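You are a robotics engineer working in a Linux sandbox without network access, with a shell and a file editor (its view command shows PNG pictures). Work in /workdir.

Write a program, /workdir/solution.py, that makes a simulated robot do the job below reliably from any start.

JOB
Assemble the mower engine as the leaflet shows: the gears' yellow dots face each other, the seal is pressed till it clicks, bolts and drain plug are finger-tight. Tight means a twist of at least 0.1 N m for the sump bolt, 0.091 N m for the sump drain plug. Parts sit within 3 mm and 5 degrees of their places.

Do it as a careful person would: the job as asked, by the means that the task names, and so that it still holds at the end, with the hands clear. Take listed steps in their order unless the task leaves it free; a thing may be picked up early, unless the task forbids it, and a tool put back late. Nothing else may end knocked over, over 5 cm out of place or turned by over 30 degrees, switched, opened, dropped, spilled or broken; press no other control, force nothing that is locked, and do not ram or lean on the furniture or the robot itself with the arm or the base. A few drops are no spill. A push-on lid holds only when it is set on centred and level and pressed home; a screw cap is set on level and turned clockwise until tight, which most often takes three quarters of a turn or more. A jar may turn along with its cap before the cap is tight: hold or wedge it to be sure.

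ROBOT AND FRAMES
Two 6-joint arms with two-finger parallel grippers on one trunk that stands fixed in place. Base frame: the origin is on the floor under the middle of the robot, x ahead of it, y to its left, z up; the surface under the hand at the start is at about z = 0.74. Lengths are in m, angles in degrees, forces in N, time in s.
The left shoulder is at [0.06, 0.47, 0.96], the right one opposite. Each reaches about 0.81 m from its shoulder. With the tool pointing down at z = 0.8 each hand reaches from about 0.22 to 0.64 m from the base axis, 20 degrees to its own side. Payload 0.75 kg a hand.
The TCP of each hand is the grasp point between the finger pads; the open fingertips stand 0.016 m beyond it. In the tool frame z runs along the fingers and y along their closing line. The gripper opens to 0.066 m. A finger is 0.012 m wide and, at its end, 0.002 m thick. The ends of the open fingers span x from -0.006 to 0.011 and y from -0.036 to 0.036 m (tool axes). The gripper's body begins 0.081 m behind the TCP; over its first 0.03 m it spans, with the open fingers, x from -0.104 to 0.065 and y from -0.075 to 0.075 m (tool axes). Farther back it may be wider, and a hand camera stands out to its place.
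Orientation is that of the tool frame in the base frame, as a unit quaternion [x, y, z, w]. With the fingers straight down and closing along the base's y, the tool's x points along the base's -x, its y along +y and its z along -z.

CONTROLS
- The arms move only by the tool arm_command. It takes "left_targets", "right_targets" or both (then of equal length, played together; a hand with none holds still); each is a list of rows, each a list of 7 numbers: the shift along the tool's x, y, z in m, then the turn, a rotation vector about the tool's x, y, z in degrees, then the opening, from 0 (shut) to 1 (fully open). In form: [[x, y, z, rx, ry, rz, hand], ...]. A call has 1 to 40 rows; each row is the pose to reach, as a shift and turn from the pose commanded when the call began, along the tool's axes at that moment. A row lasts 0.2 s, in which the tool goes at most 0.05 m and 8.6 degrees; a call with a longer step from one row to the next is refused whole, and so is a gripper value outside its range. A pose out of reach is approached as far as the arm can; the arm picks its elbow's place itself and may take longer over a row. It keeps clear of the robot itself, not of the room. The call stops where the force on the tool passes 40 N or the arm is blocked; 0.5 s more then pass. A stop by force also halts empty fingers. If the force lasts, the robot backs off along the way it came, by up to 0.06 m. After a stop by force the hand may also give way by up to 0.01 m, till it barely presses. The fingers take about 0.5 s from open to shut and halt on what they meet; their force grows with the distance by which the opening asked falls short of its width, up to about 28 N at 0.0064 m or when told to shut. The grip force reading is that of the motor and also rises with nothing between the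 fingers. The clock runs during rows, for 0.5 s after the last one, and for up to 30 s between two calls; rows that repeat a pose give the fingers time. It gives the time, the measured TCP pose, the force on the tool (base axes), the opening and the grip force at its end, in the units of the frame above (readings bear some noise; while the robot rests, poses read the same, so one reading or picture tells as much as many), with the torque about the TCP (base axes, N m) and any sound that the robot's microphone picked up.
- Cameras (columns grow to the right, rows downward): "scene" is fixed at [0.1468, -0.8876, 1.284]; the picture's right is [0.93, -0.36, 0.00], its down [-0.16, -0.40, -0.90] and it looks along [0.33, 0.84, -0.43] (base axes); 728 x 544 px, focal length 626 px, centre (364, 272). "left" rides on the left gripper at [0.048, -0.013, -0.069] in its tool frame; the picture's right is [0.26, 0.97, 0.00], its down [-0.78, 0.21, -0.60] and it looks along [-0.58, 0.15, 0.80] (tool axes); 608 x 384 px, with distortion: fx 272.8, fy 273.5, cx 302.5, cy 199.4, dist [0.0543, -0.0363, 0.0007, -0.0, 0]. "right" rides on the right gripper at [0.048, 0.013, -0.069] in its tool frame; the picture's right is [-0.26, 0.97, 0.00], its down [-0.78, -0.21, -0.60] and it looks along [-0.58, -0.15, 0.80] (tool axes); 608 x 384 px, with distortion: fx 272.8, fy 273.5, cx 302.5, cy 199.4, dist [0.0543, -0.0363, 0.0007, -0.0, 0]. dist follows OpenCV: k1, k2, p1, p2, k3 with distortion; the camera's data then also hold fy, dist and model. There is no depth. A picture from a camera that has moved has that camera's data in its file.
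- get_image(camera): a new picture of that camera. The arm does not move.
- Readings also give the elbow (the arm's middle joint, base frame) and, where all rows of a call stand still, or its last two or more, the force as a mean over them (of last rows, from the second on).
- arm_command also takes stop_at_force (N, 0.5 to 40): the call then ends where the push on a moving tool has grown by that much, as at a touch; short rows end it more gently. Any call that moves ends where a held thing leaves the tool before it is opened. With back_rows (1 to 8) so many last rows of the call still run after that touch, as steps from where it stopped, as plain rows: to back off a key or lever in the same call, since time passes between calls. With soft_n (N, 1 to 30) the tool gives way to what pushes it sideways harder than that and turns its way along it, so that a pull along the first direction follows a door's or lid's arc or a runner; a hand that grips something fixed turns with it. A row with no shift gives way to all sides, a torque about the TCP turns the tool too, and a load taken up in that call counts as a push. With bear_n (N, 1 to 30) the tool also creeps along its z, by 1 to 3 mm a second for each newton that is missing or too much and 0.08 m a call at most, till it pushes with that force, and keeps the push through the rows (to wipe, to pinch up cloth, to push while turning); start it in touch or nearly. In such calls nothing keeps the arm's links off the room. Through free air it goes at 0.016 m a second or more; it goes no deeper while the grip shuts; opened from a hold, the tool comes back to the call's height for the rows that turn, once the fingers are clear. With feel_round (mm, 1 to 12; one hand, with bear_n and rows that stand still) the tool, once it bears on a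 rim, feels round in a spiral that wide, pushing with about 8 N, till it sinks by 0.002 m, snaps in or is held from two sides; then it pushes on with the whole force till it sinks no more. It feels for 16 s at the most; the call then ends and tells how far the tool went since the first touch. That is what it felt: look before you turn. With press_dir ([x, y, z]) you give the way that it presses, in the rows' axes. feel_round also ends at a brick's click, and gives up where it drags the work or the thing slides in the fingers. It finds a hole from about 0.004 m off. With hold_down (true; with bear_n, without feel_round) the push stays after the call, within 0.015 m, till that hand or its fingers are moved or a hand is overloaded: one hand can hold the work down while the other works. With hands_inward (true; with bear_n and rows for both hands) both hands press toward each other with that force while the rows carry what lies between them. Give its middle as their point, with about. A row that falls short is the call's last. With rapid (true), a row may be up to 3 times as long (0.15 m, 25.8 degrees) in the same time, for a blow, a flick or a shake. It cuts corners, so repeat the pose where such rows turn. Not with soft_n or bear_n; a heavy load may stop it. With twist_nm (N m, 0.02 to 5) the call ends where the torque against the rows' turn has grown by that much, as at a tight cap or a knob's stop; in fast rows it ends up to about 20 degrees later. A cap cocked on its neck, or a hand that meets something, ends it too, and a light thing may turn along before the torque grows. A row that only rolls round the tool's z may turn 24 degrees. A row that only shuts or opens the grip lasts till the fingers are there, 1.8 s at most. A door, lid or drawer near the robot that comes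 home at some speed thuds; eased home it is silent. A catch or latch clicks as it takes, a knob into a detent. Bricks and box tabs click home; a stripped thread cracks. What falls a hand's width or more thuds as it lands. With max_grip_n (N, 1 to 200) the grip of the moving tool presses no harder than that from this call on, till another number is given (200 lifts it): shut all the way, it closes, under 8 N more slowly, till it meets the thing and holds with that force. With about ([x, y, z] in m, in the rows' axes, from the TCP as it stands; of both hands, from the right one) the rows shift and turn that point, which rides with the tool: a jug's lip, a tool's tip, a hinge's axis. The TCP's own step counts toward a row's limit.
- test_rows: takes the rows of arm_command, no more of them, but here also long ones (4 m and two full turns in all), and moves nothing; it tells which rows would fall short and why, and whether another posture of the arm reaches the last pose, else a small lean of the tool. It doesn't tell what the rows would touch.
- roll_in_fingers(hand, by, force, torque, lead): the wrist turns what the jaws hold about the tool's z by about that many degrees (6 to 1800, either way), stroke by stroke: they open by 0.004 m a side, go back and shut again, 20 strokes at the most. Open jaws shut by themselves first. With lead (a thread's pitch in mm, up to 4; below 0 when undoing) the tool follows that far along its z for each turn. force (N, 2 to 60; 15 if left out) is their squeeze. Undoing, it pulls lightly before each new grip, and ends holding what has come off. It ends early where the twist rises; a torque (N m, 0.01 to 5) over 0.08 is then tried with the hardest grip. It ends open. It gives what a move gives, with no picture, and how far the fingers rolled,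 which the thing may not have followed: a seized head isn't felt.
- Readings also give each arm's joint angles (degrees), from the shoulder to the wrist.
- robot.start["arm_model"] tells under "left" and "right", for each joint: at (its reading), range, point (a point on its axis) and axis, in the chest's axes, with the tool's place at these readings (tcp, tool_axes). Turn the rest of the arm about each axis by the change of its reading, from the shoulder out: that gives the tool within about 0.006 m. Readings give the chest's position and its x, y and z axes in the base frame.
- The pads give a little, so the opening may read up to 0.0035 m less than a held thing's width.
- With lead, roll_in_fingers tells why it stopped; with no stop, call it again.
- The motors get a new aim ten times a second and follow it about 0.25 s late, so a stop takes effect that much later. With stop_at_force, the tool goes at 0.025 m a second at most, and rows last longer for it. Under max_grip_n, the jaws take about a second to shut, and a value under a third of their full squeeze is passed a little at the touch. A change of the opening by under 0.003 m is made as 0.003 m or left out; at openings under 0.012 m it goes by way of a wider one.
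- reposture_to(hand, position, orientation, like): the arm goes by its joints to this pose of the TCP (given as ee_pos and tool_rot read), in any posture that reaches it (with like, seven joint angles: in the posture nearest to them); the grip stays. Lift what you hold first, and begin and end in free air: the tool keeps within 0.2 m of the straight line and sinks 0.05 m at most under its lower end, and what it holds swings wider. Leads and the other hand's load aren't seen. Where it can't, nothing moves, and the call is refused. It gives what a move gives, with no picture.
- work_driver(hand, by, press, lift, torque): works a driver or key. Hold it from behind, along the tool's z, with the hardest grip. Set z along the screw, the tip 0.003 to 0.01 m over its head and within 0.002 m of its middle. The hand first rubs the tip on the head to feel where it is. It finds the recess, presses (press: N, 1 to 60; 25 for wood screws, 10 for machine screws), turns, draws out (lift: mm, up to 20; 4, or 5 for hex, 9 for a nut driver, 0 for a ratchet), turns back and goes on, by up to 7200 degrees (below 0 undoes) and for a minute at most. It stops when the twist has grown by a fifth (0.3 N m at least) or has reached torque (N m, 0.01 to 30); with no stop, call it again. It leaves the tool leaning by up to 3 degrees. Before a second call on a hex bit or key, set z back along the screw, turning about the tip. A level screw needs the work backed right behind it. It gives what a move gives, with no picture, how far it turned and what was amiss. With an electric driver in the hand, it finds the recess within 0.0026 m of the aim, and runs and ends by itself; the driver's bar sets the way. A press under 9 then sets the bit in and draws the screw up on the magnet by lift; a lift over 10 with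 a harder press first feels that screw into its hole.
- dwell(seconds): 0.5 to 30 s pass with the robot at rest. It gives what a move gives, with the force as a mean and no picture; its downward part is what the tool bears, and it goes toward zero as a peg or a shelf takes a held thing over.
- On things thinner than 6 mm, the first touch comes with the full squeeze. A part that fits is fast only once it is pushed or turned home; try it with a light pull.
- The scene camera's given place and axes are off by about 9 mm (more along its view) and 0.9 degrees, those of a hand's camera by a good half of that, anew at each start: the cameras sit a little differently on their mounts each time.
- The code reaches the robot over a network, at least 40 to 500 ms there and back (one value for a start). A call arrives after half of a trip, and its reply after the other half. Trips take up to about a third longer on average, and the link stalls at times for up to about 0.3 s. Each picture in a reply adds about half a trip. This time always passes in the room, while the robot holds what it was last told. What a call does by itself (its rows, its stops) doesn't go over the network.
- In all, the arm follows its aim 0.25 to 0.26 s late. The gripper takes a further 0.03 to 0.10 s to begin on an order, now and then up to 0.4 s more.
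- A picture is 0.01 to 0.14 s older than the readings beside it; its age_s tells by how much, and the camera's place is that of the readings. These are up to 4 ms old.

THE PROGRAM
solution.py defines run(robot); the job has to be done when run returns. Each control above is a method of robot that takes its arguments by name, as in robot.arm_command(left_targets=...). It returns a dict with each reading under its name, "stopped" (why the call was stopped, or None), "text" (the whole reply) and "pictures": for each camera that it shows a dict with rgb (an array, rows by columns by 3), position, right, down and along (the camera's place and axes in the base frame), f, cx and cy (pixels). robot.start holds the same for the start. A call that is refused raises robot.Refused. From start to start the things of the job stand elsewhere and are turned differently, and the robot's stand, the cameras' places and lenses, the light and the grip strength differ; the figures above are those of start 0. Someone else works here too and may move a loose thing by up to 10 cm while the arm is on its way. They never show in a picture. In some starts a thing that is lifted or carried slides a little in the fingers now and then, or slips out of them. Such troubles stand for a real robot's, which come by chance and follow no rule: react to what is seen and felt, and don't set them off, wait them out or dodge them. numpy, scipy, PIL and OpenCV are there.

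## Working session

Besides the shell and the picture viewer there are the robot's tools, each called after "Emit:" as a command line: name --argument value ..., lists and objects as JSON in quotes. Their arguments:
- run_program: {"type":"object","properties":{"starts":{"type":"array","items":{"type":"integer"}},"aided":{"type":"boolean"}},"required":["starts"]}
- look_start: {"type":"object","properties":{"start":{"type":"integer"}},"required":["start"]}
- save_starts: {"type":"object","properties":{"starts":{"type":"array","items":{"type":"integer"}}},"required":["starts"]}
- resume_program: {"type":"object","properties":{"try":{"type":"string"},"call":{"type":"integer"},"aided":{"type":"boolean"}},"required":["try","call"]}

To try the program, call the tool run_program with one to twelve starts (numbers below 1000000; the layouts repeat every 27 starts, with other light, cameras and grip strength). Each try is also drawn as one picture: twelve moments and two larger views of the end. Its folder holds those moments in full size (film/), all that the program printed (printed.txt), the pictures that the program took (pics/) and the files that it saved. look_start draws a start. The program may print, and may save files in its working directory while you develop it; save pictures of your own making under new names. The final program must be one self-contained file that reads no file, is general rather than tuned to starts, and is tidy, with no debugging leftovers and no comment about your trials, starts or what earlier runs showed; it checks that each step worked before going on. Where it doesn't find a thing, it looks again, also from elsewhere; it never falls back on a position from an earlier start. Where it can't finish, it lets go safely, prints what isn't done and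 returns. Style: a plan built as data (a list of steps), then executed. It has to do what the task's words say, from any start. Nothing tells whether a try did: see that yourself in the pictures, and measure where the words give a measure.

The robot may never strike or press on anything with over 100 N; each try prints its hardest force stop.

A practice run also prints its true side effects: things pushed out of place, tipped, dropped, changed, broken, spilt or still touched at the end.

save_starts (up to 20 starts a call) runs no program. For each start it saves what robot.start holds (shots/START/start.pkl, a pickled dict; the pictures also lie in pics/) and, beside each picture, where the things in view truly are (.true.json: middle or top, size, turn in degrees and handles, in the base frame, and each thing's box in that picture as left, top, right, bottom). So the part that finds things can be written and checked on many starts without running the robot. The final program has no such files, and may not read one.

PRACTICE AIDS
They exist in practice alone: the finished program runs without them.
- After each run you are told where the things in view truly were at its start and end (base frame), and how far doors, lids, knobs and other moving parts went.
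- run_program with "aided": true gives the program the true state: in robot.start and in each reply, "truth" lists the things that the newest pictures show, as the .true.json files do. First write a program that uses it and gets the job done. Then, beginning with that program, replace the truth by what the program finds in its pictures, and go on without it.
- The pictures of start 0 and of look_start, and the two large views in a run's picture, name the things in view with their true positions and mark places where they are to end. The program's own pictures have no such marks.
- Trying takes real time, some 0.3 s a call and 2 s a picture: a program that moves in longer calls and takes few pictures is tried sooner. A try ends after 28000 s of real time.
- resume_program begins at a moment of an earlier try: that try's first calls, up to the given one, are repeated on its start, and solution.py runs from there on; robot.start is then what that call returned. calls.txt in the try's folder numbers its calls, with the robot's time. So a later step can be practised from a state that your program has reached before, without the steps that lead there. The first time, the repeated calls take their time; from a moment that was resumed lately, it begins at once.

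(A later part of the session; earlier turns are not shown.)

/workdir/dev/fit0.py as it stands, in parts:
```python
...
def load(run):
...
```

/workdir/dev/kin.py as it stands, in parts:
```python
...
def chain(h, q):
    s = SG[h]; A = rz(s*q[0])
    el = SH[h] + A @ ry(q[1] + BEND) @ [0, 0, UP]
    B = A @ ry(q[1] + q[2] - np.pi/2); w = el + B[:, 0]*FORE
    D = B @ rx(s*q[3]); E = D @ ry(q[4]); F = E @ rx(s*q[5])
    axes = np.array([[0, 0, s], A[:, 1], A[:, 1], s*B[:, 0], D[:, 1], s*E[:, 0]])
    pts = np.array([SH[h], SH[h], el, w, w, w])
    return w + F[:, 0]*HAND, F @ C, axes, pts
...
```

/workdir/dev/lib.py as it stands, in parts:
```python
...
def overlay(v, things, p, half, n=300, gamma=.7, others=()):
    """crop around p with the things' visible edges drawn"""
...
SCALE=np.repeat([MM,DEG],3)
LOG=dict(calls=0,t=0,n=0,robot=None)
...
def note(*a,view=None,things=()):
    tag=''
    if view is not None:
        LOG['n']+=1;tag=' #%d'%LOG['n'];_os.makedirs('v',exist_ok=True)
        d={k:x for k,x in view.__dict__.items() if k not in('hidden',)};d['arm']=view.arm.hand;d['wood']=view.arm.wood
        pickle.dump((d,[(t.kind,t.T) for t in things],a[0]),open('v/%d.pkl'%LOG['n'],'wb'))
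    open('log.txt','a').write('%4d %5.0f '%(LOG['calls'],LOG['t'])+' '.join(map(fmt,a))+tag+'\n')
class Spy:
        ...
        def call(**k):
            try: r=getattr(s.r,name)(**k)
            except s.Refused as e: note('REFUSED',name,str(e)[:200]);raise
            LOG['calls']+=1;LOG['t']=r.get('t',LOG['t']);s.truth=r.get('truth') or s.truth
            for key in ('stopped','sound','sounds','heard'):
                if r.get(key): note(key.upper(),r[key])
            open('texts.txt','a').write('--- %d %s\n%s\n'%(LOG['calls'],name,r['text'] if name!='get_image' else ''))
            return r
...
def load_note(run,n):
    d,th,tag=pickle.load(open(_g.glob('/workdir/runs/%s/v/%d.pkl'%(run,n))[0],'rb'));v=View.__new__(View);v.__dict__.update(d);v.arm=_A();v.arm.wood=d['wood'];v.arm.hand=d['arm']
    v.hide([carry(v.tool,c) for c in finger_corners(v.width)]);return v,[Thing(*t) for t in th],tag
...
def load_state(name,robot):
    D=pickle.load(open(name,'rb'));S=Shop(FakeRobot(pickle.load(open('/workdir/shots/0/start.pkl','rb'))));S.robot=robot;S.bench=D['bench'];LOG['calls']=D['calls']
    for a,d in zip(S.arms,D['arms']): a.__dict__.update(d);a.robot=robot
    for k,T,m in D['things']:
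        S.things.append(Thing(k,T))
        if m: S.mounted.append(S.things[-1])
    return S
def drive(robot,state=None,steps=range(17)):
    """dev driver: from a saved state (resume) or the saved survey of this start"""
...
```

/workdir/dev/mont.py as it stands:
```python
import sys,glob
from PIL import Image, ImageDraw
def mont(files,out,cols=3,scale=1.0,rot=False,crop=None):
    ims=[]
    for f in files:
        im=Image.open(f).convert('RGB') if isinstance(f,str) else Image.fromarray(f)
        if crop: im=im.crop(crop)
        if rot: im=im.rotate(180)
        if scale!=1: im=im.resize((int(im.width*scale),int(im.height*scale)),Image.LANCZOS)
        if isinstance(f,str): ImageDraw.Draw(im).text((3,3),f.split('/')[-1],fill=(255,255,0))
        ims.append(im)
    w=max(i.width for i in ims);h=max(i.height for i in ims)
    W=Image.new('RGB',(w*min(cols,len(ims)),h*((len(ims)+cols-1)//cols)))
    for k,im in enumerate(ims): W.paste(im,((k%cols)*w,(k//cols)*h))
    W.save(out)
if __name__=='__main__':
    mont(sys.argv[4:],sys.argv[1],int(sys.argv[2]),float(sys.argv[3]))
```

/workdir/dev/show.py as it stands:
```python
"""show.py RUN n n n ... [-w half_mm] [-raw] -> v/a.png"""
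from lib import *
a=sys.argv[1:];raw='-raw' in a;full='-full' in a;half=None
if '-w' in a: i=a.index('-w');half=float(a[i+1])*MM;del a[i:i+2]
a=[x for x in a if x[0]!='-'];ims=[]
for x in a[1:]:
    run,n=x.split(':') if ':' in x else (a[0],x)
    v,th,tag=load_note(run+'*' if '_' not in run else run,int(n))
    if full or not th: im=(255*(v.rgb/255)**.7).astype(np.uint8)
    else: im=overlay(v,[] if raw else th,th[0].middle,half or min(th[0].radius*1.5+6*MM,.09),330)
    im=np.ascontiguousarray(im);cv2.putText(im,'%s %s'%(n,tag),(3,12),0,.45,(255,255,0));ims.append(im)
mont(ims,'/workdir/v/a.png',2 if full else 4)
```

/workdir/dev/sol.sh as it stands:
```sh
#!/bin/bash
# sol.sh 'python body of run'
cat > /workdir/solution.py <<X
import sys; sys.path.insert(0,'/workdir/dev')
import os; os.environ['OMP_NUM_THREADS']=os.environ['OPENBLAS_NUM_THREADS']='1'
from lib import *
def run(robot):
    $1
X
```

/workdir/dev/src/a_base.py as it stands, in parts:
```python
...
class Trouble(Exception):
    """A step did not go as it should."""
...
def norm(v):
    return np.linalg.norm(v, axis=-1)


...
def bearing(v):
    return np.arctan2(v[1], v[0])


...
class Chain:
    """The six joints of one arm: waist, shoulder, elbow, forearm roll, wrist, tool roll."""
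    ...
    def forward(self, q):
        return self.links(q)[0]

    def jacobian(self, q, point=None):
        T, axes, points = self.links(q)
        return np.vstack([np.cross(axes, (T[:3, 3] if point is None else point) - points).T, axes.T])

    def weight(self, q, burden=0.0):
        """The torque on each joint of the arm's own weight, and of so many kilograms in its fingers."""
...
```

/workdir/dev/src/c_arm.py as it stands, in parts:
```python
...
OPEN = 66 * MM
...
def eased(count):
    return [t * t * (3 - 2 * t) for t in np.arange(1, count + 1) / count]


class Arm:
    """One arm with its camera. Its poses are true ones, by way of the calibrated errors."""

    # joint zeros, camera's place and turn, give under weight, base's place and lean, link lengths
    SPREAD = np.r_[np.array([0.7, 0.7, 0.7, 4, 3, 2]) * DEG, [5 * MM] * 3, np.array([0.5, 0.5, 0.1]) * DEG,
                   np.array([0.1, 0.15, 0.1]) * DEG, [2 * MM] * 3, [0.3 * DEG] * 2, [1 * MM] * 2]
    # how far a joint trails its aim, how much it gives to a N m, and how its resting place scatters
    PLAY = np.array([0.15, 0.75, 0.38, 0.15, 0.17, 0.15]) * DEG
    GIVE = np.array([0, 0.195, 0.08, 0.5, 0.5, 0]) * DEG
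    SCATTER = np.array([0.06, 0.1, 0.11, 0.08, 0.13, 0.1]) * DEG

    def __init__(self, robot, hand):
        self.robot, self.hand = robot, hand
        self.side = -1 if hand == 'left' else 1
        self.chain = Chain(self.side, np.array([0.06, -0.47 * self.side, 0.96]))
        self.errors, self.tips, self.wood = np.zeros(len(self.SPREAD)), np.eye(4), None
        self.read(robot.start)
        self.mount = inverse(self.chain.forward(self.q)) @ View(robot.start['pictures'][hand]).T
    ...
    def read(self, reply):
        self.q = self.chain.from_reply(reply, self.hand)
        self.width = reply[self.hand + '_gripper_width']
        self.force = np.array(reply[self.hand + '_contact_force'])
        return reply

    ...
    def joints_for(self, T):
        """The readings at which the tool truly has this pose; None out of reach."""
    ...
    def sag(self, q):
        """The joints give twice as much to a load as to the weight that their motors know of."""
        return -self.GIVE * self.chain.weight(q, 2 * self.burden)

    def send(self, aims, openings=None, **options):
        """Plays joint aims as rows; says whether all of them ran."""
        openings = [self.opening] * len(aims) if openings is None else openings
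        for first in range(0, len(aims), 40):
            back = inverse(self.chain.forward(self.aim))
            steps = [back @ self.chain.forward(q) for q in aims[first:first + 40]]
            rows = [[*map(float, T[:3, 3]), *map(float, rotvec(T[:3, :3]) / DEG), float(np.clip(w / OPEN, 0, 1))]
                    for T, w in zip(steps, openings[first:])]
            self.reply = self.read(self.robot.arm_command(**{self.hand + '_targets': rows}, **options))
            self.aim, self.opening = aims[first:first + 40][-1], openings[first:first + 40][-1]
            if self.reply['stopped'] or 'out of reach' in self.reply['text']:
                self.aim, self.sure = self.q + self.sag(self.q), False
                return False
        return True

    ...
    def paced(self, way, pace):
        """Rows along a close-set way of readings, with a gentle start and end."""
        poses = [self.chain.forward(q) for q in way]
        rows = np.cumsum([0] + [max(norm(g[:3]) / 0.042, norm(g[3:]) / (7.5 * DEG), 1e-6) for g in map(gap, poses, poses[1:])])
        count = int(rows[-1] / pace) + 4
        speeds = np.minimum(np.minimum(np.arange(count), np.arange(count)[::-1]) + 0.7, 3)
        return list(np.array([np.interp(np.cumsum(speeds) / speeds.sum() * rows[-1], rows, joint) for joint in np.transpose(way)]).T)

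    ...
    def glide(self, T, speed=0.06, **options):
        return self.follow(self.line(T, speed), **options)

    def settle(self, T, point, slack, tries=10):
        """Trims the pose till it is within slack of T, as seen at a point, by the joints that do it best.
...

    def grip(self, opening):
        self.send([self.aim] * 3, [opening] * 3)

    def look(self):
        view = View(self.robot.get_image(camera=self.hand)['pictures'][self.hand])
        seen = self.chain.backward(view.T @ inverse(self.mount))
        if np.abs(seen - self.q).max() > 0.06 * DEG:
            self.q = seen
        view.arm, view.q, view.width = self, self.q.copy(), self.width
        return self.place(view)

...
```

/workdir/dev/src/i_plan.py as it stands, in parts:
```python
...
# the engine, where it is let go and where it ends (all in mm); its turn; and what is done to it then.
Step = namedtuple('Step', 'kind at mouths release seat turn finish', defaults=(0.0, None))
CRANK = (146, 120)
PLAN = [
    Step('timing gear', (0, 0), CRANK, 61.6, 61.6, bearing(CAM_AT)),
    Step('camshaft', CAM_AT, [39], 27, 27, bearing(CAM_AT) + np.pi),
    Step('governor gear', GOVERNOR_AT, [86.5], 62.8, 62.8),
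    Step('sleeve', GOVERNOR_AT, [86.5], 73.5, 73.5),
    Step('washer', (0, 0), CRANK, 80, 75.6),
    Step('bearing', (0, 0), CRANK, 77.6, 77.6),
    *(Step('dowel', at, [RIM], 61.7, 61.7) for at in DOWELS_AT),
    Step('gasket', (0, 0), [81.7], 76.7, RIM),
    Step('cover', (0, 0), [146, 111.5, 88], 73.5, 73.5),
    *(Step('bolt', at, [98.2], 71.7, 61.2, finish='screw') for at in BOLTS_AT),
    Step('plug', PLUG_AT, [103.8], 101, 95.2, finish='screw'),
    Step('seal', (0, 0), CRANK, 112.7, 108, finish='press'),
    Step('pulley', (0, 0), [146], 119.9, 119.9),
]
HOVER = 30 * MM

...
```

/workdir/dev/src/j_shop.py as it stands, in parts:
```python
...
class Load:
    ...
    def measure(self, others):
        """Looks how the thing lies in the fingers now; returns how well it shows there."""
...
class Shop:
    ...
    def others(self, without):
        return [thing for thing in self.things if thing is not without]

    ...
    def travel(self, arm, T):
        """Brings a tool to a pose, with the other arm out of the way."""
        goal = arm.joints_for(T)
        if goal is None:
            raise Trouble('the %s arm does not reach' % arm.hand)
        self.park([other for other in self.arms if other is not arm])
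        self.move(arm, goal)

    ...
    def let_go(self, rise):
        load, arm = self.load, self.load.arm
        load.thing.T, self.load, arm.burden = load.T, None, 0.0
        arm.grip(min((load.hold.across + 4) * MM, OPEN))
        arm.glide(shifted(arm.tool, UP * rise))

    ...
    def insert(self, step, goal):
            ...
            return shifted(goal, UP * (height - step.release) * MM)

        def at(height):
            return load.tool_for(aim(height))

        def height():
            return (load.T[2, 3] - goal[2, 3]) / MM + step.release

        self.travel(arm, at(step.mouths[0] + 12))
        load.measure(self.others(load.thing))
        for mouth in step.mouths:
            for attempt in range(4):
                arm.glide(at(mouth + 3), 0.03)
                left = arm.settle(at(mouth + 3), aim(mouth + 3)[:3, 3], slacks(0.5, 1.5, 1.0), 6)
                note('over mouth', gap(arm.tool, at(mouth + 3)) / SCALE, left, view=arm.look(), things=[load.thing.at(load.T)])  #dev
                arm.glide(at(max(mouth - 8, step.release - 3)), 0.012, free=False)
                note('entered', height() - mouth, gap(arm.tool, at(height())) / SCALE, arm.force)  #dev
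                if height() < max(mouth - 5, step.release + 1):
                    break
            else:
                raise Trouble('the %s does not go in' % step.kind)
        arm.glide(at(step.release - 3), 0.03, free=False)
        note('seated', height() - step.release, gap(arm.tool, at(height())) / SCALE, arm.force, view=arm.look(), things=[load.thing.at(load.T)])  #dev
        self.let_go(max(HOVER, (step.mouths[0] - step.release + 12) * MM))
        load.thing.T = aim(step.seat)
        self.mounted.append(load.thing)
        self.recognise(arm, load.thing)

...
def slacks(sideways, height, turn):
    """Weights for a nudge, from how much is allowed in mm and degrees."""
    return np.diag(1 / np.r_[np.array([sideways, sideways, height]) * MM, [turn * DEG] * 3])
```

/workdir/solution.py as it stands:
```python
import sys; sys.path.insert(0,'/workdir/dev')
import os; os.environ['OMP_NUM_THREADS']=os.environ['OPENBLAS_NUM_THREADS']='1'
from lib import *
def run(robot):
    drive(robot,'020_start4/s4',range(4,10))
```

Emit:
resume_program --try "020_start4" --call 104 --aided true

```text
start 4: the program ran to its end; ended at 271 s after 109 calls; force stops 0; side effects: en dowel1 is still touched; picture: runs/025_start4/film.png
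truly, at the start (base frame, m): timing gear middle [0.26, -0.108, 0.747], turned 165.0 degrees; camshaft middle [0.522, -0.57, 0.778], turned 16.0 degrees; governor gear middle [0.314, -0.467, 0.749], turned 124.0 degrees; governor sleeve middle [0.291, -0.554, 0.749], turned 112.0 degrees; thrust washer middle [0.389, -0.548, 0.741], turned 93.0 degrees; ball bearing middle [0.345, -0.343, 0.746], turned -87.0 degrees; dowel pin middle [0.264, -0.176, 0.75], turned 145.0 degrees; dowel pin middle [0.262, -0.252, 0.75], turned 12.0 degrees; sump gasket middle [0.339, 0.195, 0.755], turned -99.0 degrees; sump cover middle [0.558, 0.199, 0.76], turned -98.0 degrees; drive pulley middle [0.38, -0.256, 0.751], turned 173.0 degrees; oil seal middle [0.302, -0.233, 0.744], turned 6.0 degrees; sump drain plug middle [0.54, -0.153, 0.75], turned -6.0 degrees; sump bolt middle [0.46, 0.04, 0.746], turned 87.0 degrees; sump bolt middle [0.415, -0.332, 0.746], turned 117.0 degrees; sump bolt middle [0.594, -0.446, 0.747], turned -59.0 degrees
truly, at the end (base frame, m): timing gear middle [0.395, -0.065, 0.809], turned -65.0 degrees; camshaft middle [0.42, -0.118, 0.804], turned -65.0 degrees; governor gear middle [0.359, -0.112, 0.812], turned -159.0 degrees; governor sleeve middle [0.359, -0.112, 0.823], turned 153.0 degrees; thrust washer middle [0.395, -0.065, 0.817], turned 148.0 degrees; ball bearing middle [0.395, -0.065, 0.835], turned -42.0 degrees; dowel pin middle [0.401, -0.006, 0.821], turned -100.0 degrees; dowel pin middle [0.262, -0.252, 0.75], turned 12.0 degrees; sump gasket middle [0.339, 0.195, 0.755], turned -99.0 degrees; sump cover middle [0.558, 0.199, 0.76], turned -98.0 degrees; drive pulley middle [0.38, -0.256, 0.751], turned 173.0 degrees; oil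 seal middle [0.302, -0.233, 0.744], turned 6.0 degrees; sump bolt middle [0.46, 0.04, 0.746], turned 87.0 degrees; sump bolt middle [0.415, -0.332, 0.746], turned 117.0 degrees; sump bolt middle [0.532, -0.231, 0.747], turned 174.0 degrees; gasket rest middle [0.339, 0.19, 0.747], turned -99.0 degrees
failed 6 dowel the dowel does not go in
```

```bash
cd /workdir; cat runs/025*/log.txt
```

```text
 104     0 ===== 4 washer
 104     0 pick washer right 0.09 H(-0.5,0,0)
 104     0 move right (0.01 (2 0 0))
 106   150 recognise washer [-0.6 0.3 0.2 0.0 0.0 0.0] 1.01 #1
 112   156 at grip [-1.0 0.5 -0.8 -0.1 -0.3 0.3] 1.52
 113   156 recognise washer [-0.4 -0.1 0.1 0.0 0.0 0.0] 0.99 #2
 114   158 shut 34.10 [0.9 0.0 0.8 -0.0 -0.5 0.3]
 115   159 lifted 34.10
 116   159 measure washer [0.0 -0.1 -0.2 0.0 -0.9 0.1] 0.94 #3
 116   159 move right (0.01 (0 1 0))
 118   164 measure washer [0.1 0.1 -0.1 0.2 -0.7 -0.1] 0.96 #4
 122   167 over mouth [-0.3 0.0 -0.3 0.1 0.2 -0.0] 0.86 #5
 123   169 entered -7.41 [-1.3 -0.6 -0.0 0.0 0.2 0.0] [0.3 1.5 1.5]
 128   173 over mouth [0.1 -0.4 0.7 -0.1 0.0 -0.1] 0.94 #6
 129   175 entered -7.25 [0.5 -0.4 -0.0 -0.0 -0.0 -0.1] [0.4 0.9 1.8]
 131   177 seated -1.60 [0.3 -0.7 0.0 0.1 -0.0 -0.1] [-1.2 -0.8 2.8] #7
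 134   181 recognise washer [0.1 -0.2 0.1 0.0 0.0 0.0] 0.95 #8
 134   181 ===== 5 bearing
 134   181 pick bearing right 0.04 H(3,0,0)
 134   181 move right (0.01 (2 2 0))
 136   187 recognise bearing [-0.4 0.1 -0.2 0.0 0.0 0.0] 1.07 #9
 138   189 at grip [-0.9 0.2 0.2 0.1 0.0 -0.1] 0.99
 139   189 recognise bearing [-0.4 -0.1 -0.0 0.0 0.0 0.0] 0.94 #10
 140   191 shut 42.10 [1.3 0.0 -0.3 0.0 0.1 0.1]
 141   192 lifted 42.10
 142   192 measure bearing [-0.3 -0.2 0.3 0.1 -0.8 0.1] 0.94 #11
 142   192 move right (0.01 (0 3 0))
 144   197 measure bearing [-0.1 -0.0 0.1 -0.1 0.0 0.1] 0.91 #12
 150   202 over mouth [0.1 0.1 0.9 -0.0 -0.2 0.1] 0.72 #13
 151   204 entered -6.40 [-0.4 0.1 -0.0 -0.3 0.1 0.1] [0.0 0.8 0.7]
 156   207 over mouth [-0.1 -0.4 -0.5 -0.1 -0.3 0.1] 1.00 #14
 157   209 entered -3.35 [-0.6 -0.6 -0.0 -0.2 0.1 -0.0] [-1.8 -1.3 8.2]
 161   212 over mouth [0.2 0.0 0.3 -0.0 0.0 -0.0] 0.53 #15
 162   214 entered -3.79 [-0.5 -0.7 -0.0 -0.4 0.3 -0.0] [-0.2 0.5 8.9]
 166   217 over mouth [-0.0 0.2 0.5 0.3 0.1 -0.1] 0.81 #16
 167   219 entered -5.54 [-0.2 -0.7 -0.0 -0.2 0.3 0.0] [1.0 0.9 7.6]
 169   221 seated 10.48 [-0.7 -0.8 -0.1 -0.7 0.2 -0.1] [-5.4 -6.3 17.0] #17
 172   225 recognise bearing [1.1 1.9 0.1 0.0 0.0 0.0] 0.94 #18
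 172   225 ===== 6 dowel
 172   225 pick dowel right 0.85 H(12,0,0)
 172   225 move right (0.01 (0 2 0))
 174   230 recognise dowel [-0.3 -0.1 0.0 0.0 0.0 0.0] 1.17 #19
 176   233 at grip [0.2 -0.0 -0.3 0.1 0.1 -0.0] 0.52
 177   233 recognise dowel [0.1 -0.2 -0.0 0.0 0.0 0.0] 1.25 #20
 178   234 shut 8.60 [-0.4 0.0 -0.2 -0.0 -0.2 0.2]
 179   236 lifted 8.60
 180   236 measure dowel [0.4 0.1 -0.1 -0.0 1.1 -0.0] 1.10 #21
 180   236 move right (0.01 (2 1 1))
 182   242 measure dowel [-0.0 0.0 0.1 -0.1 -0.3 -0.0] 1.02 #22
 190   249 over mouth [0.8 0.1 1.1 -0.6 -0.1 0.1] 2.04 #23
 191   251 entered -0.73 [0.4 -0.5 -0.0 -0.4 0.1 -0.1] [-1.2 -1.8 13.4]
 197   255 over mouth [0.2 0.4 0.1 0.2 0.0 -0.1] 0.97 #24
 198   257 entered -0.66 [0.4 -0.6 0.0 0.1 0.1 -0.2] [-0.8 -1.3 13.4]
 203   261 over mouth [0.3 0.1 -0.2 0.1 -0.0 -0.1] 0.70 #25
 204   263 entered -0.79 [0.3 -0.5 -0.0 -0.2 0.2 -0.1] [-3.1 -5.4 11.4]
 212   269 over mouth [-0.6 -0.8 0.6 0.3 -0.1 0.1] 1.72 #26
 213   271 entered -0.85 [0.6 -0.6 -0.0 -0.3 0.1 0.0] [3.6 4.8 5.1]
 213   271 FAIL ost recent call last):
  File "/workdir/dev/lib.py", line 106, in drive
    try: S.mount(PLAN[i])
         ~~~~~~~^^^^^^^^^
  File "/workdir/dev/src/j_shop.py", line 203, in mount
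    return self.insert(step, goal)
           ~~~~~~~~~~~^^^^^^^^^^^^
  File "/workdir/dev/src/j_shop.py", line 178, in insert
    raise Trouble('the %s does not go in' % step.kind)
lib.Trouble: the dowel does not go in
```

```bash
cd /workdir/dev; python - <<'E'
from lib import *
S=load_state('/workdir/runs/025_start4/s6.pkl',None);E=S.engine
ims=[]
for n in (14,16,17,18,22,23,25,26):
    v,th,tag=load_note('025_start4',n)
    im=overlay(v,th+[E],th[0].middle-UP*.005,.032 if n<20 else .02,330)
    im=np.ascontiguousarray(im);cv2.putText(im,'%s %s'%(n,tag),(3,12),0,.45,(255,255,0));ims.append(im)
mont(ims,'/workdir/v/a.png',4)
E
```

```text
(no output)
```

View /workdir/v/a.png

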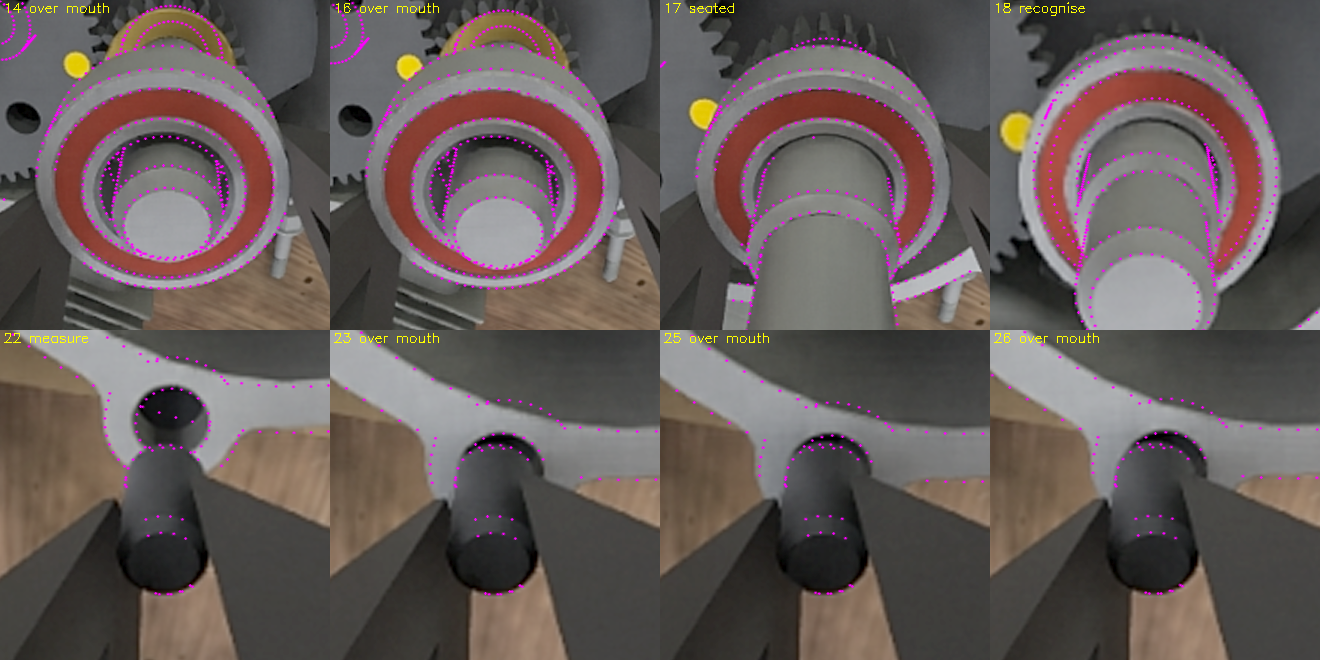

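```bash
cd /workdir/dev
cat >> lib.py <<'E'
def trace(a):
    open('trace.txt','a').write(' '.join('%.5f'%x for x in np.r_[LOG['calls'],a.side,a.q,a.aim,a.force,a.reply[a.hand+'_wrist_torque'],a.burden])+'\n')
E
python - <<'E'
p='src/c_arm.py';s=open(p).read()
s=s.replace('''            if self.reply['stopped'] or''','''            trace(self)  #dev
            if self.reply['stopped'] or''')
s=s.replace('''    def grip(self, opening):''','''    def bear(self, T, force, rows=4):
        """Leans on what the tool touches at this pose with a straight force."""
        q = self.joints_for(T)
        if q is None:
            raise Trouble('the %s arm does not reach' % self.hand)
        torque = self.chain.jacobian(q + self.errors[:6])[:3].T @ force
        aim = q + self.sag(q) + self.SPRING * torque + self.PLAY * np.tanh(self.SPRING * torque / self.PLAY)
        return self.send([self.aim + (aim - self.aim) * t for t in eased(rows)] + [aim])

    def grip(self, opening):''')
s=s.replace('''    SCATTER =''','''    SPRING = np.array([1.3, 0.43, 0.3, 3, 1.2, 3]) * DEG
    SCATTER =''')
open(p,'w').write(s)
p='src/j_shop.py';s=open(p).read()
s=s.replace('''                if height() < max(mouth - 5, step.release + 1):
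                    break
''','''                if height() < max(mouth - 5, step.release + 1) or step.kind == 'dowel':
                    break
''').replace('''        arm.glide(at(step.release - 3), 0.03, free=False)
''','''        if step.kind != 'dowel':
            arm.glide(at(step.release - 3), 0.03, free=False)
        for force in (10, 14, 18, 22, 26, 30, 34):
            before = np.inf
            while step.release + 1 < height() < before - 0.5:
                before = height()
                arm.bear(at(height()), -UP * force)
                note('bear', force, height() - step.release, gap(arm.tool, at(height())) / SCALE, arm.force)  #dev
''')
open(p,'w').write(s)
E
./sol.sh "drive(robot,'025_start4/s5',range(5,10))"
```

```text
(no output)
```

Emit:
resume_program --try "025_start4" --call 134 --aided true

```text
start 4: the program ran to its end; ended at 254 s after 58 calls; force stops 0; side effects: none; picture: runs/026_start4/film.png
truly, at the start (base frame, m): timing gear middle [0.26, -0.108, 0.747], turned 165.0 degrees; camshaft middle [0.522, -0.57, 0.778], turned 16.0 degrees; governor gear middle [0.314, -0.467, 0.749], turned 124.0 degrees; governor sleeve middle [0.291, -0.554, 0.749], turned 112.0 degrees; thrust washer middle [0.389, -0.548, 0.741], turned 93.0 degrees; ball bearing middle [0.345, -0.343, 0.746], turned -87.0 degrees; dowel pin middle [0.264, -0.176, 0.75], turned 145.0 degrees; dowel pin middle [0.262, -0.252, 0.75], turned 12.0 degrees; sump gasket middle [0.339, 0.195, 0.755], turned -99.0 degrees; sump cover middle [0.558, 0.199, 0.76], turned -98.0 degrees; drive pulley middle [0.38, -0.256, 0.751], turned 173.0 degrees; oil seal middle [0.302, -0.233, 0.744], turned 6.0 degrees; sump drain plug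 middle [0.54, -0.153, 0.75], turned -6.0 degrees; sump bolt middle [0.46, 0.04, 0.746], turned 87.0 degrees; sump bolt middle [0.415, -0.332, 0.746], turned 117.0 degrees; sump bolt middle [0.594, -0.446, 0.747], turned -59.0 degrees
truly, at the end (base frame, m): timing gear middle [0.395, -0.064, 0.809], turned -66.0 degrees; camshaft middle [0.42, -0.118, 0.804], turned -63.0 degrees; governor gear middle [0.359, -0.112, 0.812], turned -159.0 degrees; governor sleeve middle [0.359, -0.112, 0.823], turned 153.0 degrees; ball bearing middle [0.395, -0.065, 0.824], turned -38.0 degrees; dowel pin middle [0.401, -0.006, 0.813], turned -69.0 degrees; dowel pin middle [0.262, -0.252, 0.75], turned 12.0 degrees; sump gasket middle [0.339, 0.195, 0.755], turned -99.0 degrees; sump cover middle [0.558, 0.199, 0.76], turned -98.0 degrees; drive pulley middle [0.38, -0.256, 0.751], turned 173.0 degrees; oil seal middle [0.302, -0.233, 0.744], turned 6.0 degrees; sump bolt middle [0.46, 0.04, 0.746], turned 87.0 degrees; sump bolt middle [0.415, -0.332, 0.746], turned 117.0 degrees; sump bolt middle [0.532, -0.231, 0.747], turned 174.0 degrees; gasket rest middle [0.339, 0.19, 0.747], turned -99.0 degrees; engine leaflet middle [0.69, -0.145, 0.873], turned -93.0 degrees
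failed 6 dowel row 1 steps farther than a row can; nothing moved
```

```bash
cd /workdir; cat runs/026*/log.txt; head -2 runs/025_start4/calls.txt; tail -1 runs/025_start4/calls.txt
```

```text
 134     0 ===== 5 bearing
 134     0 pick bearing right 0.04 H(3,0,0)
 134     0 move right (0.01 (2 2 0))
 136   187 recognise bearing [-0.6 0.3 -0.3 0.0 0.0 0.0] 1.05 #1
 142   193 at grip [-0.0 0.4 -0.3 0.0 0.0 0.0] 0.55
 143   193 recognise bearing [0.1 -0.2 0.1 0.0 0.0 0.0] 0.93 #2
 144   194 shut 42.10 [0.1 0.0 -0.2 -0.0 0.2 -0.0]
 145   196 lifted 42.10
 146   196 measure bearing [0.1 -0.2 0.2 0.1 -0.7 0.1] 0.93 #3
 146   196 move right (0.01 (0 3 0))
 148   200 measure bearing [-0.1 -0.0 0.0 -0.1 -0.0 0.1] 0.93 #4
 152   203 over mouth [-0.0 0.0 0.2 -0.3 -0.2 0.2] 0.45 #5
 153   205 entered -5.91 [-0.3 0.1 0.0 -0.1 -0.2 0.1] [-0.7 0.4 1.4]
 158   209 over mouth [0.1 0.2 0.8 0.0 -0.4 -0.1] 0.89 #6
 159   211 entered -4.59 [-0.0 -0.5 -0.0 -0.4 0.1 -0.2] [-0.5 0.3 4.6]
 165   215 over mouth [0.1 -0.4 -0.3 -0.0 0.1 -0.1] 0.78 #7
 166   217 entered -5.56 [-0.1 -0.3 -0.0 -0.3 0.3 0.0] [1.6 1.0 7.6]
 168   221 bear 10 2.39 [-0.0 -0.1 -0.0 -0.1 -0.1 -0.1] [3.9 5.0 14.6]
 169   223 bear 10 -0.56 [0.1 -0.3 0.0 -0.0 -0.1 -0.2] [2.9 4.1 18.3]
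 170   223 seated -0.56 [0.1 -0.3 0.0 -0.0 -0.1 -0.2] [2.9 4.1 18.3] #8
 173   226 recognise bearing [-0.4 0.0 0.1 0.0 0.0 0.0] 1.06 #9
 173   226 ===== 6 dowel
 173   226 pick dowel right 0.85 H(12,0,0)
 173   226 move right (0.01 (0 2 0))
 175   232 recognise dowel [-0.3 -0.0 -0.0 0.0 0.0 0.0] 1.16 #10
 177   234 at grip [-0.1 0.3 -0.5 -0.0 -0.1 0.0] 0.84
 178   234 recognise dowel [0.1 -0.3 0.0 0.0 0.0 0.0] 1.22 #11
 179   236 shut 8.60 [0.6 0.0 -0.1 0.0 0.1 0.1]
 180   237 lifted 8.60
 181   237 measure dowel [-0.2 0.0 -0.1 0.0 0.3 0.0] 1.11 #12
 181   237 move right (0.01 (2 1 1))
 183   245 measure dowel [0.1 0.1 0.1 -0.0 -0.0 -0.0] 1.09 #13
 186   247 over mouth [0.2 0.0 -0.5 -0.2 0.1 0.2] 0.54 #14
 187   249 entered -2.46 [0.4 -0.0 -0.0 -0.0 -0.1 0.2] [-2.9 -3.1 8.0]
 188   251 bear 10 2.28 [0.6 0.9 0.0 0.1 -0.0 0.1] [4.3 6.3 17.2]
 189   252 bear 10 0.83 [0.7 0.8 -0.0 0.1 -0.1 0.1] [2.4 4.2 20.2]
 190   252 seated 0.83 [0.7 0.8 -0.0 0.1 -0.1 0.1] [2.4 4.2 20.2] #15
 191   254 REFUSED arm_command row 1 steps farther than a row can; nothing moved
 191   254 FAIL ^^^^^^^^^^^^^^^^^^^^^^^^^^^^^^^^
  File "/workdir/dev/lib.py", line 74, in call
    try: r=getattr(s.r,name)(**k)
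           ~~~~~~~~~~~~~~~~~^^^^^
           ~~~~~~~~~~~~^^
Refused: row 1 steps farther than a row can; nothing moved

1 0.8 s reposture_to
2 5.0 s arm_command
213 270.6 s arm_command
```

```bash
cd /workdir/dev
cat > t_spring.py <<'E'
from lib import *
D=np.vstack([np.loadtxt(f,ndmin=2) for r in sys.argv[1:] for f in _g.glob('/workdir/runs/%s*/trace.txt'%r)])
X=[];Y=[]
for d in D:
    s=d[1];C=Chain(s,np.array([.06,-.47*s,.96]));q,aim,w=d[2:8],d[8:14],d[14:20]
    e=(aim-q+Arm.GIVE*C.weight(q))/DEG;t=-C.jacobian(q).T@w;X.append(e);Y.append(t)
    if abs(w[2])>7 and len(D)<100: print(int(d[0]),e,t,w)
X=np.array(X);Y=np.array(Y)
for j in range(6):
    k=np.polyfit(X[:,j],Y[:,j],1);print(j,'Nm/deg',k,'deg/Nm %.2f'%(1/k[0]),'res %.2f'%np.std(Y[:,j]-np.polyval(k,X[:,j])),'range',X[:,j].min().round(2),X[:,j].max().round(2))
E
python t_spring.py 026
```

```text
Traceback (most recent call last):
  File "/workdir/dev/t_spring.py", line 2, in <module>
    D=np.vstack([np.loadtxt(f,ndmin=2) for r in sys.argv[1:] for f in _g.glob('/workdir/runs/%s*/trace.txt'%r)])
                                                                      ^^
NameError: name '_g' is not defined
```

```bash
cd /workdir/dev; sed -i 's/^from lib import \*/from lib import *\nimport glob as _g/' t_spring.py; python t_spring.py 026
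```

```text
166 [ 0.02  1.13  0.02  0.05 -0.06  0.17] [ 0.33  4.02  2.56  0.08  0.22 -0.02] [ 1.6   1.    7.6  -0.15  0.07 -0.01]
167 [-0.01  2.07  0.31 -0.13 -0.9   0.24] [-0.12  7.07  2.15 -0.05 -1.52  0.05] [-4.2  -4.9  15.3  -0.25  0.16  0.06]
168 [0.05 2.49 0.78 0.   1.   0.17] [-0.13  8.64  6.2  -0.09  1.43  0.05] [ 3.9   5.   14.6   0.05 -0.16  0.04]
169 [ 0.02  2.7   1.21 -0.02  0.26  0.29] [-0.24 10.25  6.63 -0.15  0.96  0.04] [ 2.9   4.1  18.3  -0.1  -0.03  0.04]
171 [-0.09  2.    0.82  0.25  0.19  0.35] [-0.64  8.82  5.62  0.07  0.75  0.1 ] [ 1.9   3.9  15.8  -0.28 -0.26  0.11]
187 [ 0.08  1.22  0.56 -0.07 -1.03 -0.19] [-0.31  3.79  1.03 -0.11 -1.11 -0.01] [-2.9  -3.1   8.   -0.27  0.13  0.  ]
188 [ 0.01  3.18  0.31  0.04  0.96 -0.07] [-0.13 10.88  7.08 -0.11  1.57  0.  ] [ 4.3   6.3  17.2  -0.09 -0.12  0.  ]
189 [-0.01  3.34  0.75  0.02  0.32 -0.08] [-0.35 12.15  7.14 -0.19  0.91  0.05] [ 2.4   4.2  20.2  -0.16 -0.05  0.05]
191 [0.01 3.1  0.71 0.02 0.44 0.01] [ 0.01 13.21  7.48 -0.    0.82  0.01] [ 1.9   2.6  22.   -0.04 -0.27  0.  ]
0 Nm/deg [ 0.51 -0.1 ] deg/Nm 1.97 res 0.28 range -0.09 0.24
1 Nm/deg [ 3.1  -0.23] deg/Nm 0.32 res 1.80 range -1.02 3.34
2 Nm/deg [4.11 1.05] deg/Nm 0.24 res 1.67 range -0.7 1.21
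3 Nm/deg [ 0.22 -0.04] deg/Nm 4.62 res 0.11 range -0.37 0.42
4 Nm/deg [1.06 0.19] deg/Nm 0.95 res 0.60 range -1.03 1.0
5 Nm/deg [0.04 0.  ] deg/Nm 24.55 res 0.03 range -0.51 0.74
```

```bash
cd /workdir/dev; python - <<'E'
p='src/c_arm.py';s=open(p).read()
s=s.replace("SPRING = np.array([1.3, 0.43, 0.3, 3, 1.2, 3]) * DEG","SPRING = np.array([1.3, 0.26, 0.14, 3, 0.8, 3]) * DEG")
s=s.replace('''        openings = [self.opening] * len(aims) if openings is None else openings
        for first''','''        aims, opening = self.bridged(aims), self.opening if opening is None else opening
        for first''').replace("def send(self, aims, openings=None, **options):","def send(self, aims, opening=None, **options):")
s=s.replace('''float(np.clip(w / OPEN, 0, 1))]
                    for T, w in zip(steps, openings[first:])]''','''float(np.clip(opening / OPEN, 0, 1))]
                    for T in steps]''').replace("aims[first:first + 40][-1], openings[first:first + 40][-1]","aims[first:first + 40][-1], opening")
s=s.replace("self.send([self.aim] * 3, [opening] * 3)","self.send([self.aim] * 3, opening)")
s=s.replace('''    def send(self''','''    def rows_between(self, a, b):
        way = gap(self.chain.forward(a), self.chain.forward(b))
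        return max(norm(way[:3]) / 0.042, norm(way[3:]) / (7.5 * DEG), 1e-6)

    def bridged(self, aims):
        """These aims, with more between those that are too far apart for one row."""
        return [q for a, b in zip([self.aim, *aims], aims) for q in np.linspace(a, b, int(self.rows_between(a, b) / 1.1) + 2)[1:]]

    def send(self''')
s=s.replace('''        poses = [self.chain.forward(q) for q in way]
        rows = np.cumsum([0] + [max(norm(g[:3]) / 0.042, norm(g[3:]) / (7.5 * DEG), 1e-6) for g in map(gap, poses, poses[1:])])
''','''        rows = np.cumsum([0, *map(self.rows_between, way, way[1:])])
''')
s=s.replace('''    def grip(self, opening):''','''    def relax(self):
        self.bear(self.tool, np.zeros(3), 3)

    def grip(self, opening):''')
open(p,'w').write(s)

p='src/j_shop.py';s=open(p).read()
a=s.index("        self.travel(arm, at(step.mouths[0] + 12))");b=s.index("        note('seated'")
s=s[:a]+'''        def push(to, most):
            for force in np.arange(12, most + 1, 6):
                before = np.inf
                while to < height() < before - 0.5:
                    before = height()
                    arm.bear(at(height()), -UP * force)
                    note('bear', force, height() - step.release, gap(arm.tool, at(height())) / SCALE, arm.force)  #dev
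            return height() <= to

        self.travel(arm, at(step.mouths[0] + 12))
        load.measure(self.others(load.thing))
        for mouth in step.mouths:
            for attempt in range(4):
                arm.glide(at(mouth + 3), 0.03)
                left = arm.settle(at(mouth + 3), aim(mouth + 3)[:3, 3], slacks(0.5, 1.5, 1.0), 6)
                note('over mouth', gap(arm.tool, at(mouth + 3)) / SCALE, left, view=arm.look(), things=[load.thing.at(load.T)])  #dev
                arm.glide(at(max(mouth - 8, step.release - 3)), 0.012, free=False)
                note('entered', height() - mouth, gap(arm.tool, at(height())) / SCALE, arm.force)  #dev
                if push(max(mouth - 4, step.release + 1), min(step.force, 18 + 6 * attempt)):
                    break
            else:
                raise Trouble('the %s does not go in' % step.kind)
        if height() > step.release + 1:
            arm.glide(at(step.release - 3), 0.03, free=False)
            push(step.release + 0.5, step.force)
'''+s[b:]
s=s.replace('''        self.let_go(max(HOVER, (step''','''        arm.relax()
        self.let_go(max(HOVER, (step''')
open(p,'w').write(s)
p='src/i_plan.py';s=open(p).read()
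s=s.replace("'kind at mouths release seat turn finish', defaults=(0.0, None)","'kind at mouths release seat force turn finish', defaults=(0, 0.0, None)")
a=s.index("PLAN = [");b=s.index("HOVER =")
s=s[:a]+'''PLAN = [
    Step('timing gear', (0, 0), CRANK, 61.6, 61.6, 18, bearing(CAM_AT)),
    Step('camshaft', CAM_AT, [39], 27, 27, 12, bearing(CAM_AT) + np.pi),
    Step('governor gear', GOVERNOR_AT, [86.5], 62.8, 62.8),
    Step('sleeve', GOVERNOR_AT, [86.5], 73.5, 73.5),
    Step('washer', (0, 0), CRANK, 80, 75.6),
    Step('bearing', (0, 0), CRANK, 77.6, 77.6, 30),
    *(Step('dowel', at, [RIM], 61.7, 61.7, 30) for at in DOWELS_AT),
    Step('gasket', (0, 0), [81.7], 76.7, RIM),
    Step('cover', (0, 0), [146, 111.5, 88], 73.5, 73.5, 18),
    *(Step('bolt', at, [98.2], 71.7, 61.2, finish='screw') for at in BOLTS_AT),
    Step('plug', PLUG_AT, [103.8], 101, 95.2, finish='screw'),
    Step('seal', (0, 0), CRANK, 112.7, 108, finish='press'),
    Step('pulley', (0, 0), [146], 119.9, 119.9, 30),
]
'''+s[b:]
open(p,'w').write(s)
E
./sol.sh "drive(robot,'026_start4/s6',range(6,10))"
```

```text
(no output)
```

Emit:
resume_program --try "026_start4" --call 173 --aided true

```text
start 4: the program ran to its end; ended at 398 s after 141 calls; force stops 0; side effects: en gasket broken; picture: runs/027_start4/film.png
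truly, at the start (base frame, m): timing gear middle [0.26, -0.108, 0.747], turned 165.0 degrees; camshaft middle [0.522, -0.57, 0.778], turned 16.0 degrees; governor gear middle [0.314, -0.467, 0.749], turned 124.0 degrees; governor sleeve middle [0.291, -0.554, 0.749], turned 112.0 degrees; thrust washer middle [0.389, -0.548, 0.741], turned 93.0 degrees; ball bearing middle [0.345, -0.343, 0.746], turned -87.0 degrees; dowel pin middle [0.264, -0.176, 0.75], turned 145.0 degrees; dowel pin middle [0.262, -0.252, 0.75], turned 12.0 degrees; sump gasket middle [0.339, 0.195, 0.755], turned -99.0 degrees; sump cover middle [0.558, 0.199, 0.76], turned -98.0 degrees; drive pulley middle [0.38, -0.256, 0.751], turned 173.0 degrees; oil seal middle [0.302, -0.233, 0.744], turned 6.0 degrees; sump drain plug middle [0.54, -0.153, 0.75], turned -6.0 degrees; sump bolt middle [0.46, 0.04, 0.746], turned 87.0 degrees; sump bolt middle [0.415, -0.332, 0.746], turned 117.0 degrees; sump bolt middle [0.594, -0.446, 0.747], turned -59.0 degrees
truly, at the end (base frame, m): sump gasket middle [0.396, -0.085, 0.813], turned -90.0 degrees; sump cover middle [0.397, -0.085, 0.834], turned -90.0 degrees; drive pulley middle [0.38, -0.256, 0.751], turned 173.0 degrees; oil seal middle [0.302, -0.233, 0.744], turned 6.0 degrees; sump drain plug middle [0.54, -0.153, 0.75], turned -6.0 degrees; sump bolt middle [0.46, 0.04, 0.746], turned 87.0 degrees; sump bolt middle [0.415, -0.332, 0.746], turned 117.0 degrees; sump bolt middle [0.594, -0.446, 0.747], turned -59.0 degrees; sump bolt middle [0.532, -0.231, 0.747], turned 174.0 degrees; washer rest middle [0.385, -0.485, 0.746], turned -90.0 degrees; gasket rest middle [0.339, 0.19, 0.747], turned -99.0 degrees; engine leaflet middle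 [0.69, -0.145, 0.873], turned -93.0 degrees; bolt rack middle [0.477, -0.375, 0.756], turned -90.0 degrees
```

```bash
cd /workdir; cat runs/027*/log.txt
```

```text
 173     0 ===== 6 dowel
 173     0 pick dowel right 0.85 H(12,0,0)
 173     0 move right (0.01 (0 2 0))
 175   232 recognise dowel [-0.2 -0.2 -0.0 0.0 0.0 0.0] 1.15 #1
 179   236 at grip [0.8 0.5 0.1 -0.2 -0.1 -0.1] 0.98
 180   236 recognise dowel [0.0 0.1 0.1 0.0 0.0 0.0] 1.23 #2
 181   238 shut 8.60 [-0.8 0.0 -0.4 -0.0 -0.2 0.1]
 182   239 lifted 8.60
 183   239 measure dowel [0.2 0.1 -0.2 -0.0 1.3 -0.0] 1.10 #3
 183   239 move right (0.01 (2 1 1))
 185   244 measure dowel [0.1 0.0 -0.0 -0.0 0.1 -0.0] 0.87 #4
 193   250 over mouth [-0.3 -0.3 -1.1 -0.5 -0.1 0.0] 1.50 #5
 194   252 entered -0.94 [-0.2 -0.4 -0.0 -0.5 0.1 -0.1] [-3.4 -4.2 7.1]
 195   254 bear 12 5.88 [0.2 -0.1 0.0 -0.2 -0.1 -0.1] [2.8 3.1 13.0]
 197   257 bear 12 4.85 [-0.5 -0.3 0.0 -0.6 -0.1 0.2] [3.5 3.9 15.2]
 198   258 bear 18 1.11 [-0.1 0.2 0.0 -0.1 -0.5 0.3] [1.6 0.6 18.2]
 199   260 bear 18 -0.98 [0.3 0.0 0.0 0.1 -0.5 0.3] [-0.9 -1.3 21.5]
 200   260 seated -0.98 [0.3 0.0 0.0 0.1 -0.5 0.3] [-0.9 -1.3 21.5] #6
 204   264 recognise dowel [1.3 -0.7 0.1 0.0 0.0 0.0] 1.15 #7
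 204   264 ===== 7 dowel
 204   264 pick dowel right 0.85 H(12,0,0)
 204   264 move right (0.01 (2 0 2))
 206   270 recognise dowel [-0.2 0.1 0.0 0.0 0.0 0.0] 1.12 #8
 214   277 at grip [-0.2 -0.2 -0.4 -0.5 -0.0 0.0] 0.78
 215   277 recognise dowel [-0.1 -0.4 0.0 0.0 0.0 0.0] 1.19 #9
 216   279 shut 8.60 [-0.1 0.0 0.3 -0.0 -0.1 0.0]
 217   280 lifted 8.60
 218   280 measure dowel [0.5 -0.2 0.0 0.2 0.4 -0.0] 1.05 #10
 218   280 move right (0.01 (0 1 0))
 220   284 measure dowel [0.1 0.1 -0.1 0.0 0.7 -0.0] 0.71 #11
 226   288 over mouth [-0.3 0.0 -1.1 -0.3 -0.2 0.1] 0.92 #12
 227   290 entered -3.52 [-0.5 -0.6 -0.0 -0.4 0.1 -0.0] [-2.2 -1.8 10.8]
 228   292 bear 12 4.29 [-0.1 -0.4 -0.0 -0.1 0.0 -0.1] [3.8 3.2 14.3]
 230   295 bear 12 2.27 [-0.0 -0.5 -0.0 -0.0 0.0 -0.2] [2.1 2.3 12.4]
 231   296 bear 12 1.81 [-0.2 -0.4 0.0 -0.0 -0.0 -0.2] [0.0 -0.3 15.9]
 232   298 bear 18 -1.37 [0.5 0.0 0.0 0.1 -0.3 -0.1] [1.9 2.6 18.7]
 233   298 seated -1.37 [0.5 0.0 0.0 0.1 -0.3 -0.1] [1.9 2.6 18.7] #13
 237   302 recognise dowel [0.3 -0.1 0.1 0.0 0.0 0.0] 1.13 #14
 237   302 ===== 8 gasket
 237   302 pick gasket left 0.12 H(-1.5,0,0)
 237   302 move right (0.01 (0 0 0))
 238   307 move left (0.01 (0 0 0))
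 240   313 recognise gasket [-0.3 0.1 -0.1 0.0 -0.0 0.0] 0.99 #15
 248   320 at grip [0.9 0.6 -0.2 0.3 -0.2 0.2] 1.19
 249   320 recognise gasket [0.1 -0.1 0.2 -0.0 0.0 -0.1] 0.81 #16
 250   322 shut 6.80 [0.8 0.0 0.1 -0.0 0.1 -0.1]
 251   323 lifted 6.80
 252   323 measure gasket [-0.5 -0.5 0.1 0.2 0.7 1.8] 0.79 #17
 252   323 move left (0.01 (0 1 2))
 254   328 measure gasket [0.0 -0.2 0.1 0.1 -0.1 0.4] 0.79 #18
 259   332 over mouth [-0.2 0.1 1.2 0.5 -0.1 0.1] 0.94 #19
 260   334 entered -6.03 [-1.1 -0.2 0.1 0.2 -0.0 -0.1] [-4.8 6.8 0.2]
 261   334 seated -1.03 [-1.1 -0.2 0.1 0.2 -0.0 -0.1] [-4.8 6.8 0.2] #20
 265   338 recognise gasket [-0.6 0.7 -0.1 0.0 0.0 -0.0] 0.92 #21
 265   338 ===== 9 cover
 265   338 pick cover left 1.29 H(27,0,0)
 265   338 move left (0.01 (3 0 0))
 268   349 recognise cover [-0.1 0.3 0.3 0.0 0.0 -0.1] 1.04 #22
 275   356 at grip [-1.5 0.2 -1.5 -0.3 0.5 -0.1] 2.58
 276   356 recognise cover [0.1 -0.2 -0.0 0.0 0.0 -0.0] 1.00 #23
 277   358 shut 44.50 [-0.3 -0.0 0.7 0.0 -0.1 -0.0]
 278   359 lifted 44.20
 279   359 measure cover [-1.9 0.1 -0.5 0.2 -4.3 -0.8] 0.95 #24
 279   359 move left (0.01 (0 1 1))
 281   364 measure cover [-0.1 -0.0 -0.0 -0.1 -0.1 -0.0] 0.97 #25
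 289   370 over mouth [0.5 -1.1 -0.1 0.1 -0.3 0.4] 2.54 #26
 290   372 entered -4.37 [-0.6 -0.5 0.0 0.0 0.1 0.0] [-0.4 1.6 -2.5]
 298   379 over mouth [0.1 -0.2 0.7 -0.0 0.1 -0.1] 0.64 #27
 299   381 entered -5.17 [0.2 -0.3 0.0 0.2 0.0 -0.0] [-4.2 4.0 -5.2]
 305   386 over mouth [-0.3 0.3 0.0 -0.0 -0.1 0.1] 0.83 #28
 306   388 entered -3.29 [-0.3 0.6 0.1 0.5 0.2 -0.0] [0.6 0.0 -2.4]
 307   389 bear 12 4.93 [0.3 -0.4 -0.1 -0.5 0.6 0.2] [5.1 -10.4 1.4]
 309   392 bear 12 0.08 [0.0 -0.1 -0.1 -0.4 0.3 -0.3] [3.8 -5.3 7.7]
 310   392 seated 0.08 [0.0 -0.1 -0.1 -0.4 0.3 -0.3] [3.8 -5.3 7.7] #29
 314   398 recognise cover [0.0 0.4 -0.1 0.0 0.0 0.2] 1.05 #30
 314   398 ===== end
```

```bash
cd /workdir
grep -v "^left_\|^right_\|^chest\|^t: \|^---\|^$\|joints allow" runs/027_start4/texts.txt | sort | uniq -c | sort -rn | head; cat runs/027_start4/printed.txt; awk '/^--- 25[01] /,/^chest axes/' runs/027_start4/texts.txt | grep "^left\|---"; cd dev; python show.py 027_start4 16 17 20 21 -full
```

```text
--- 250 arm_command
left_ee_pos: [0.3199, 0.2654, 0.7676]
left_tool_rot: [0.993, 0.119, 0.001, 0.017]
left_contact_force: [1.4, -0.7, 0.7]
left_mean force: [0.74, -0.85, -0.19]
left_wrist_torque: [0.05, 0.13, 0.02]
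left_gripper_width: 0.0068
left_finger_force: 32.8
left_joint angles: [37.5, 20.9, 0.0, 126.1, 2.3, 31.5, -130.8]
left_elbow: [0.1892, 0.371, 1.2191]
left joints allow a turn about the tool's z of: [40.0, -300.0]
--- 251 arm_command
left_ee_pos: [0.3202, 0.2666, 0.7974]
left_tool_rot: [0.993, 0.119, 0.002, 0.013]
left_contact_force: [0.8, 1.4, -4.0]
left_wrist_torque: [-0.11, -0.05, 0.02]
left_gripper_width: 0.0068
left_finger_force: 33.5
left_joint angles: [37.5, 16.0, 0.0, 125.6, 1.6, 37.3, -130.1]
left_elbow: [0.1709, 0.3849, 1.2321]
left joints allow a turn about the tool's z of: [40.0, -300.0]
```

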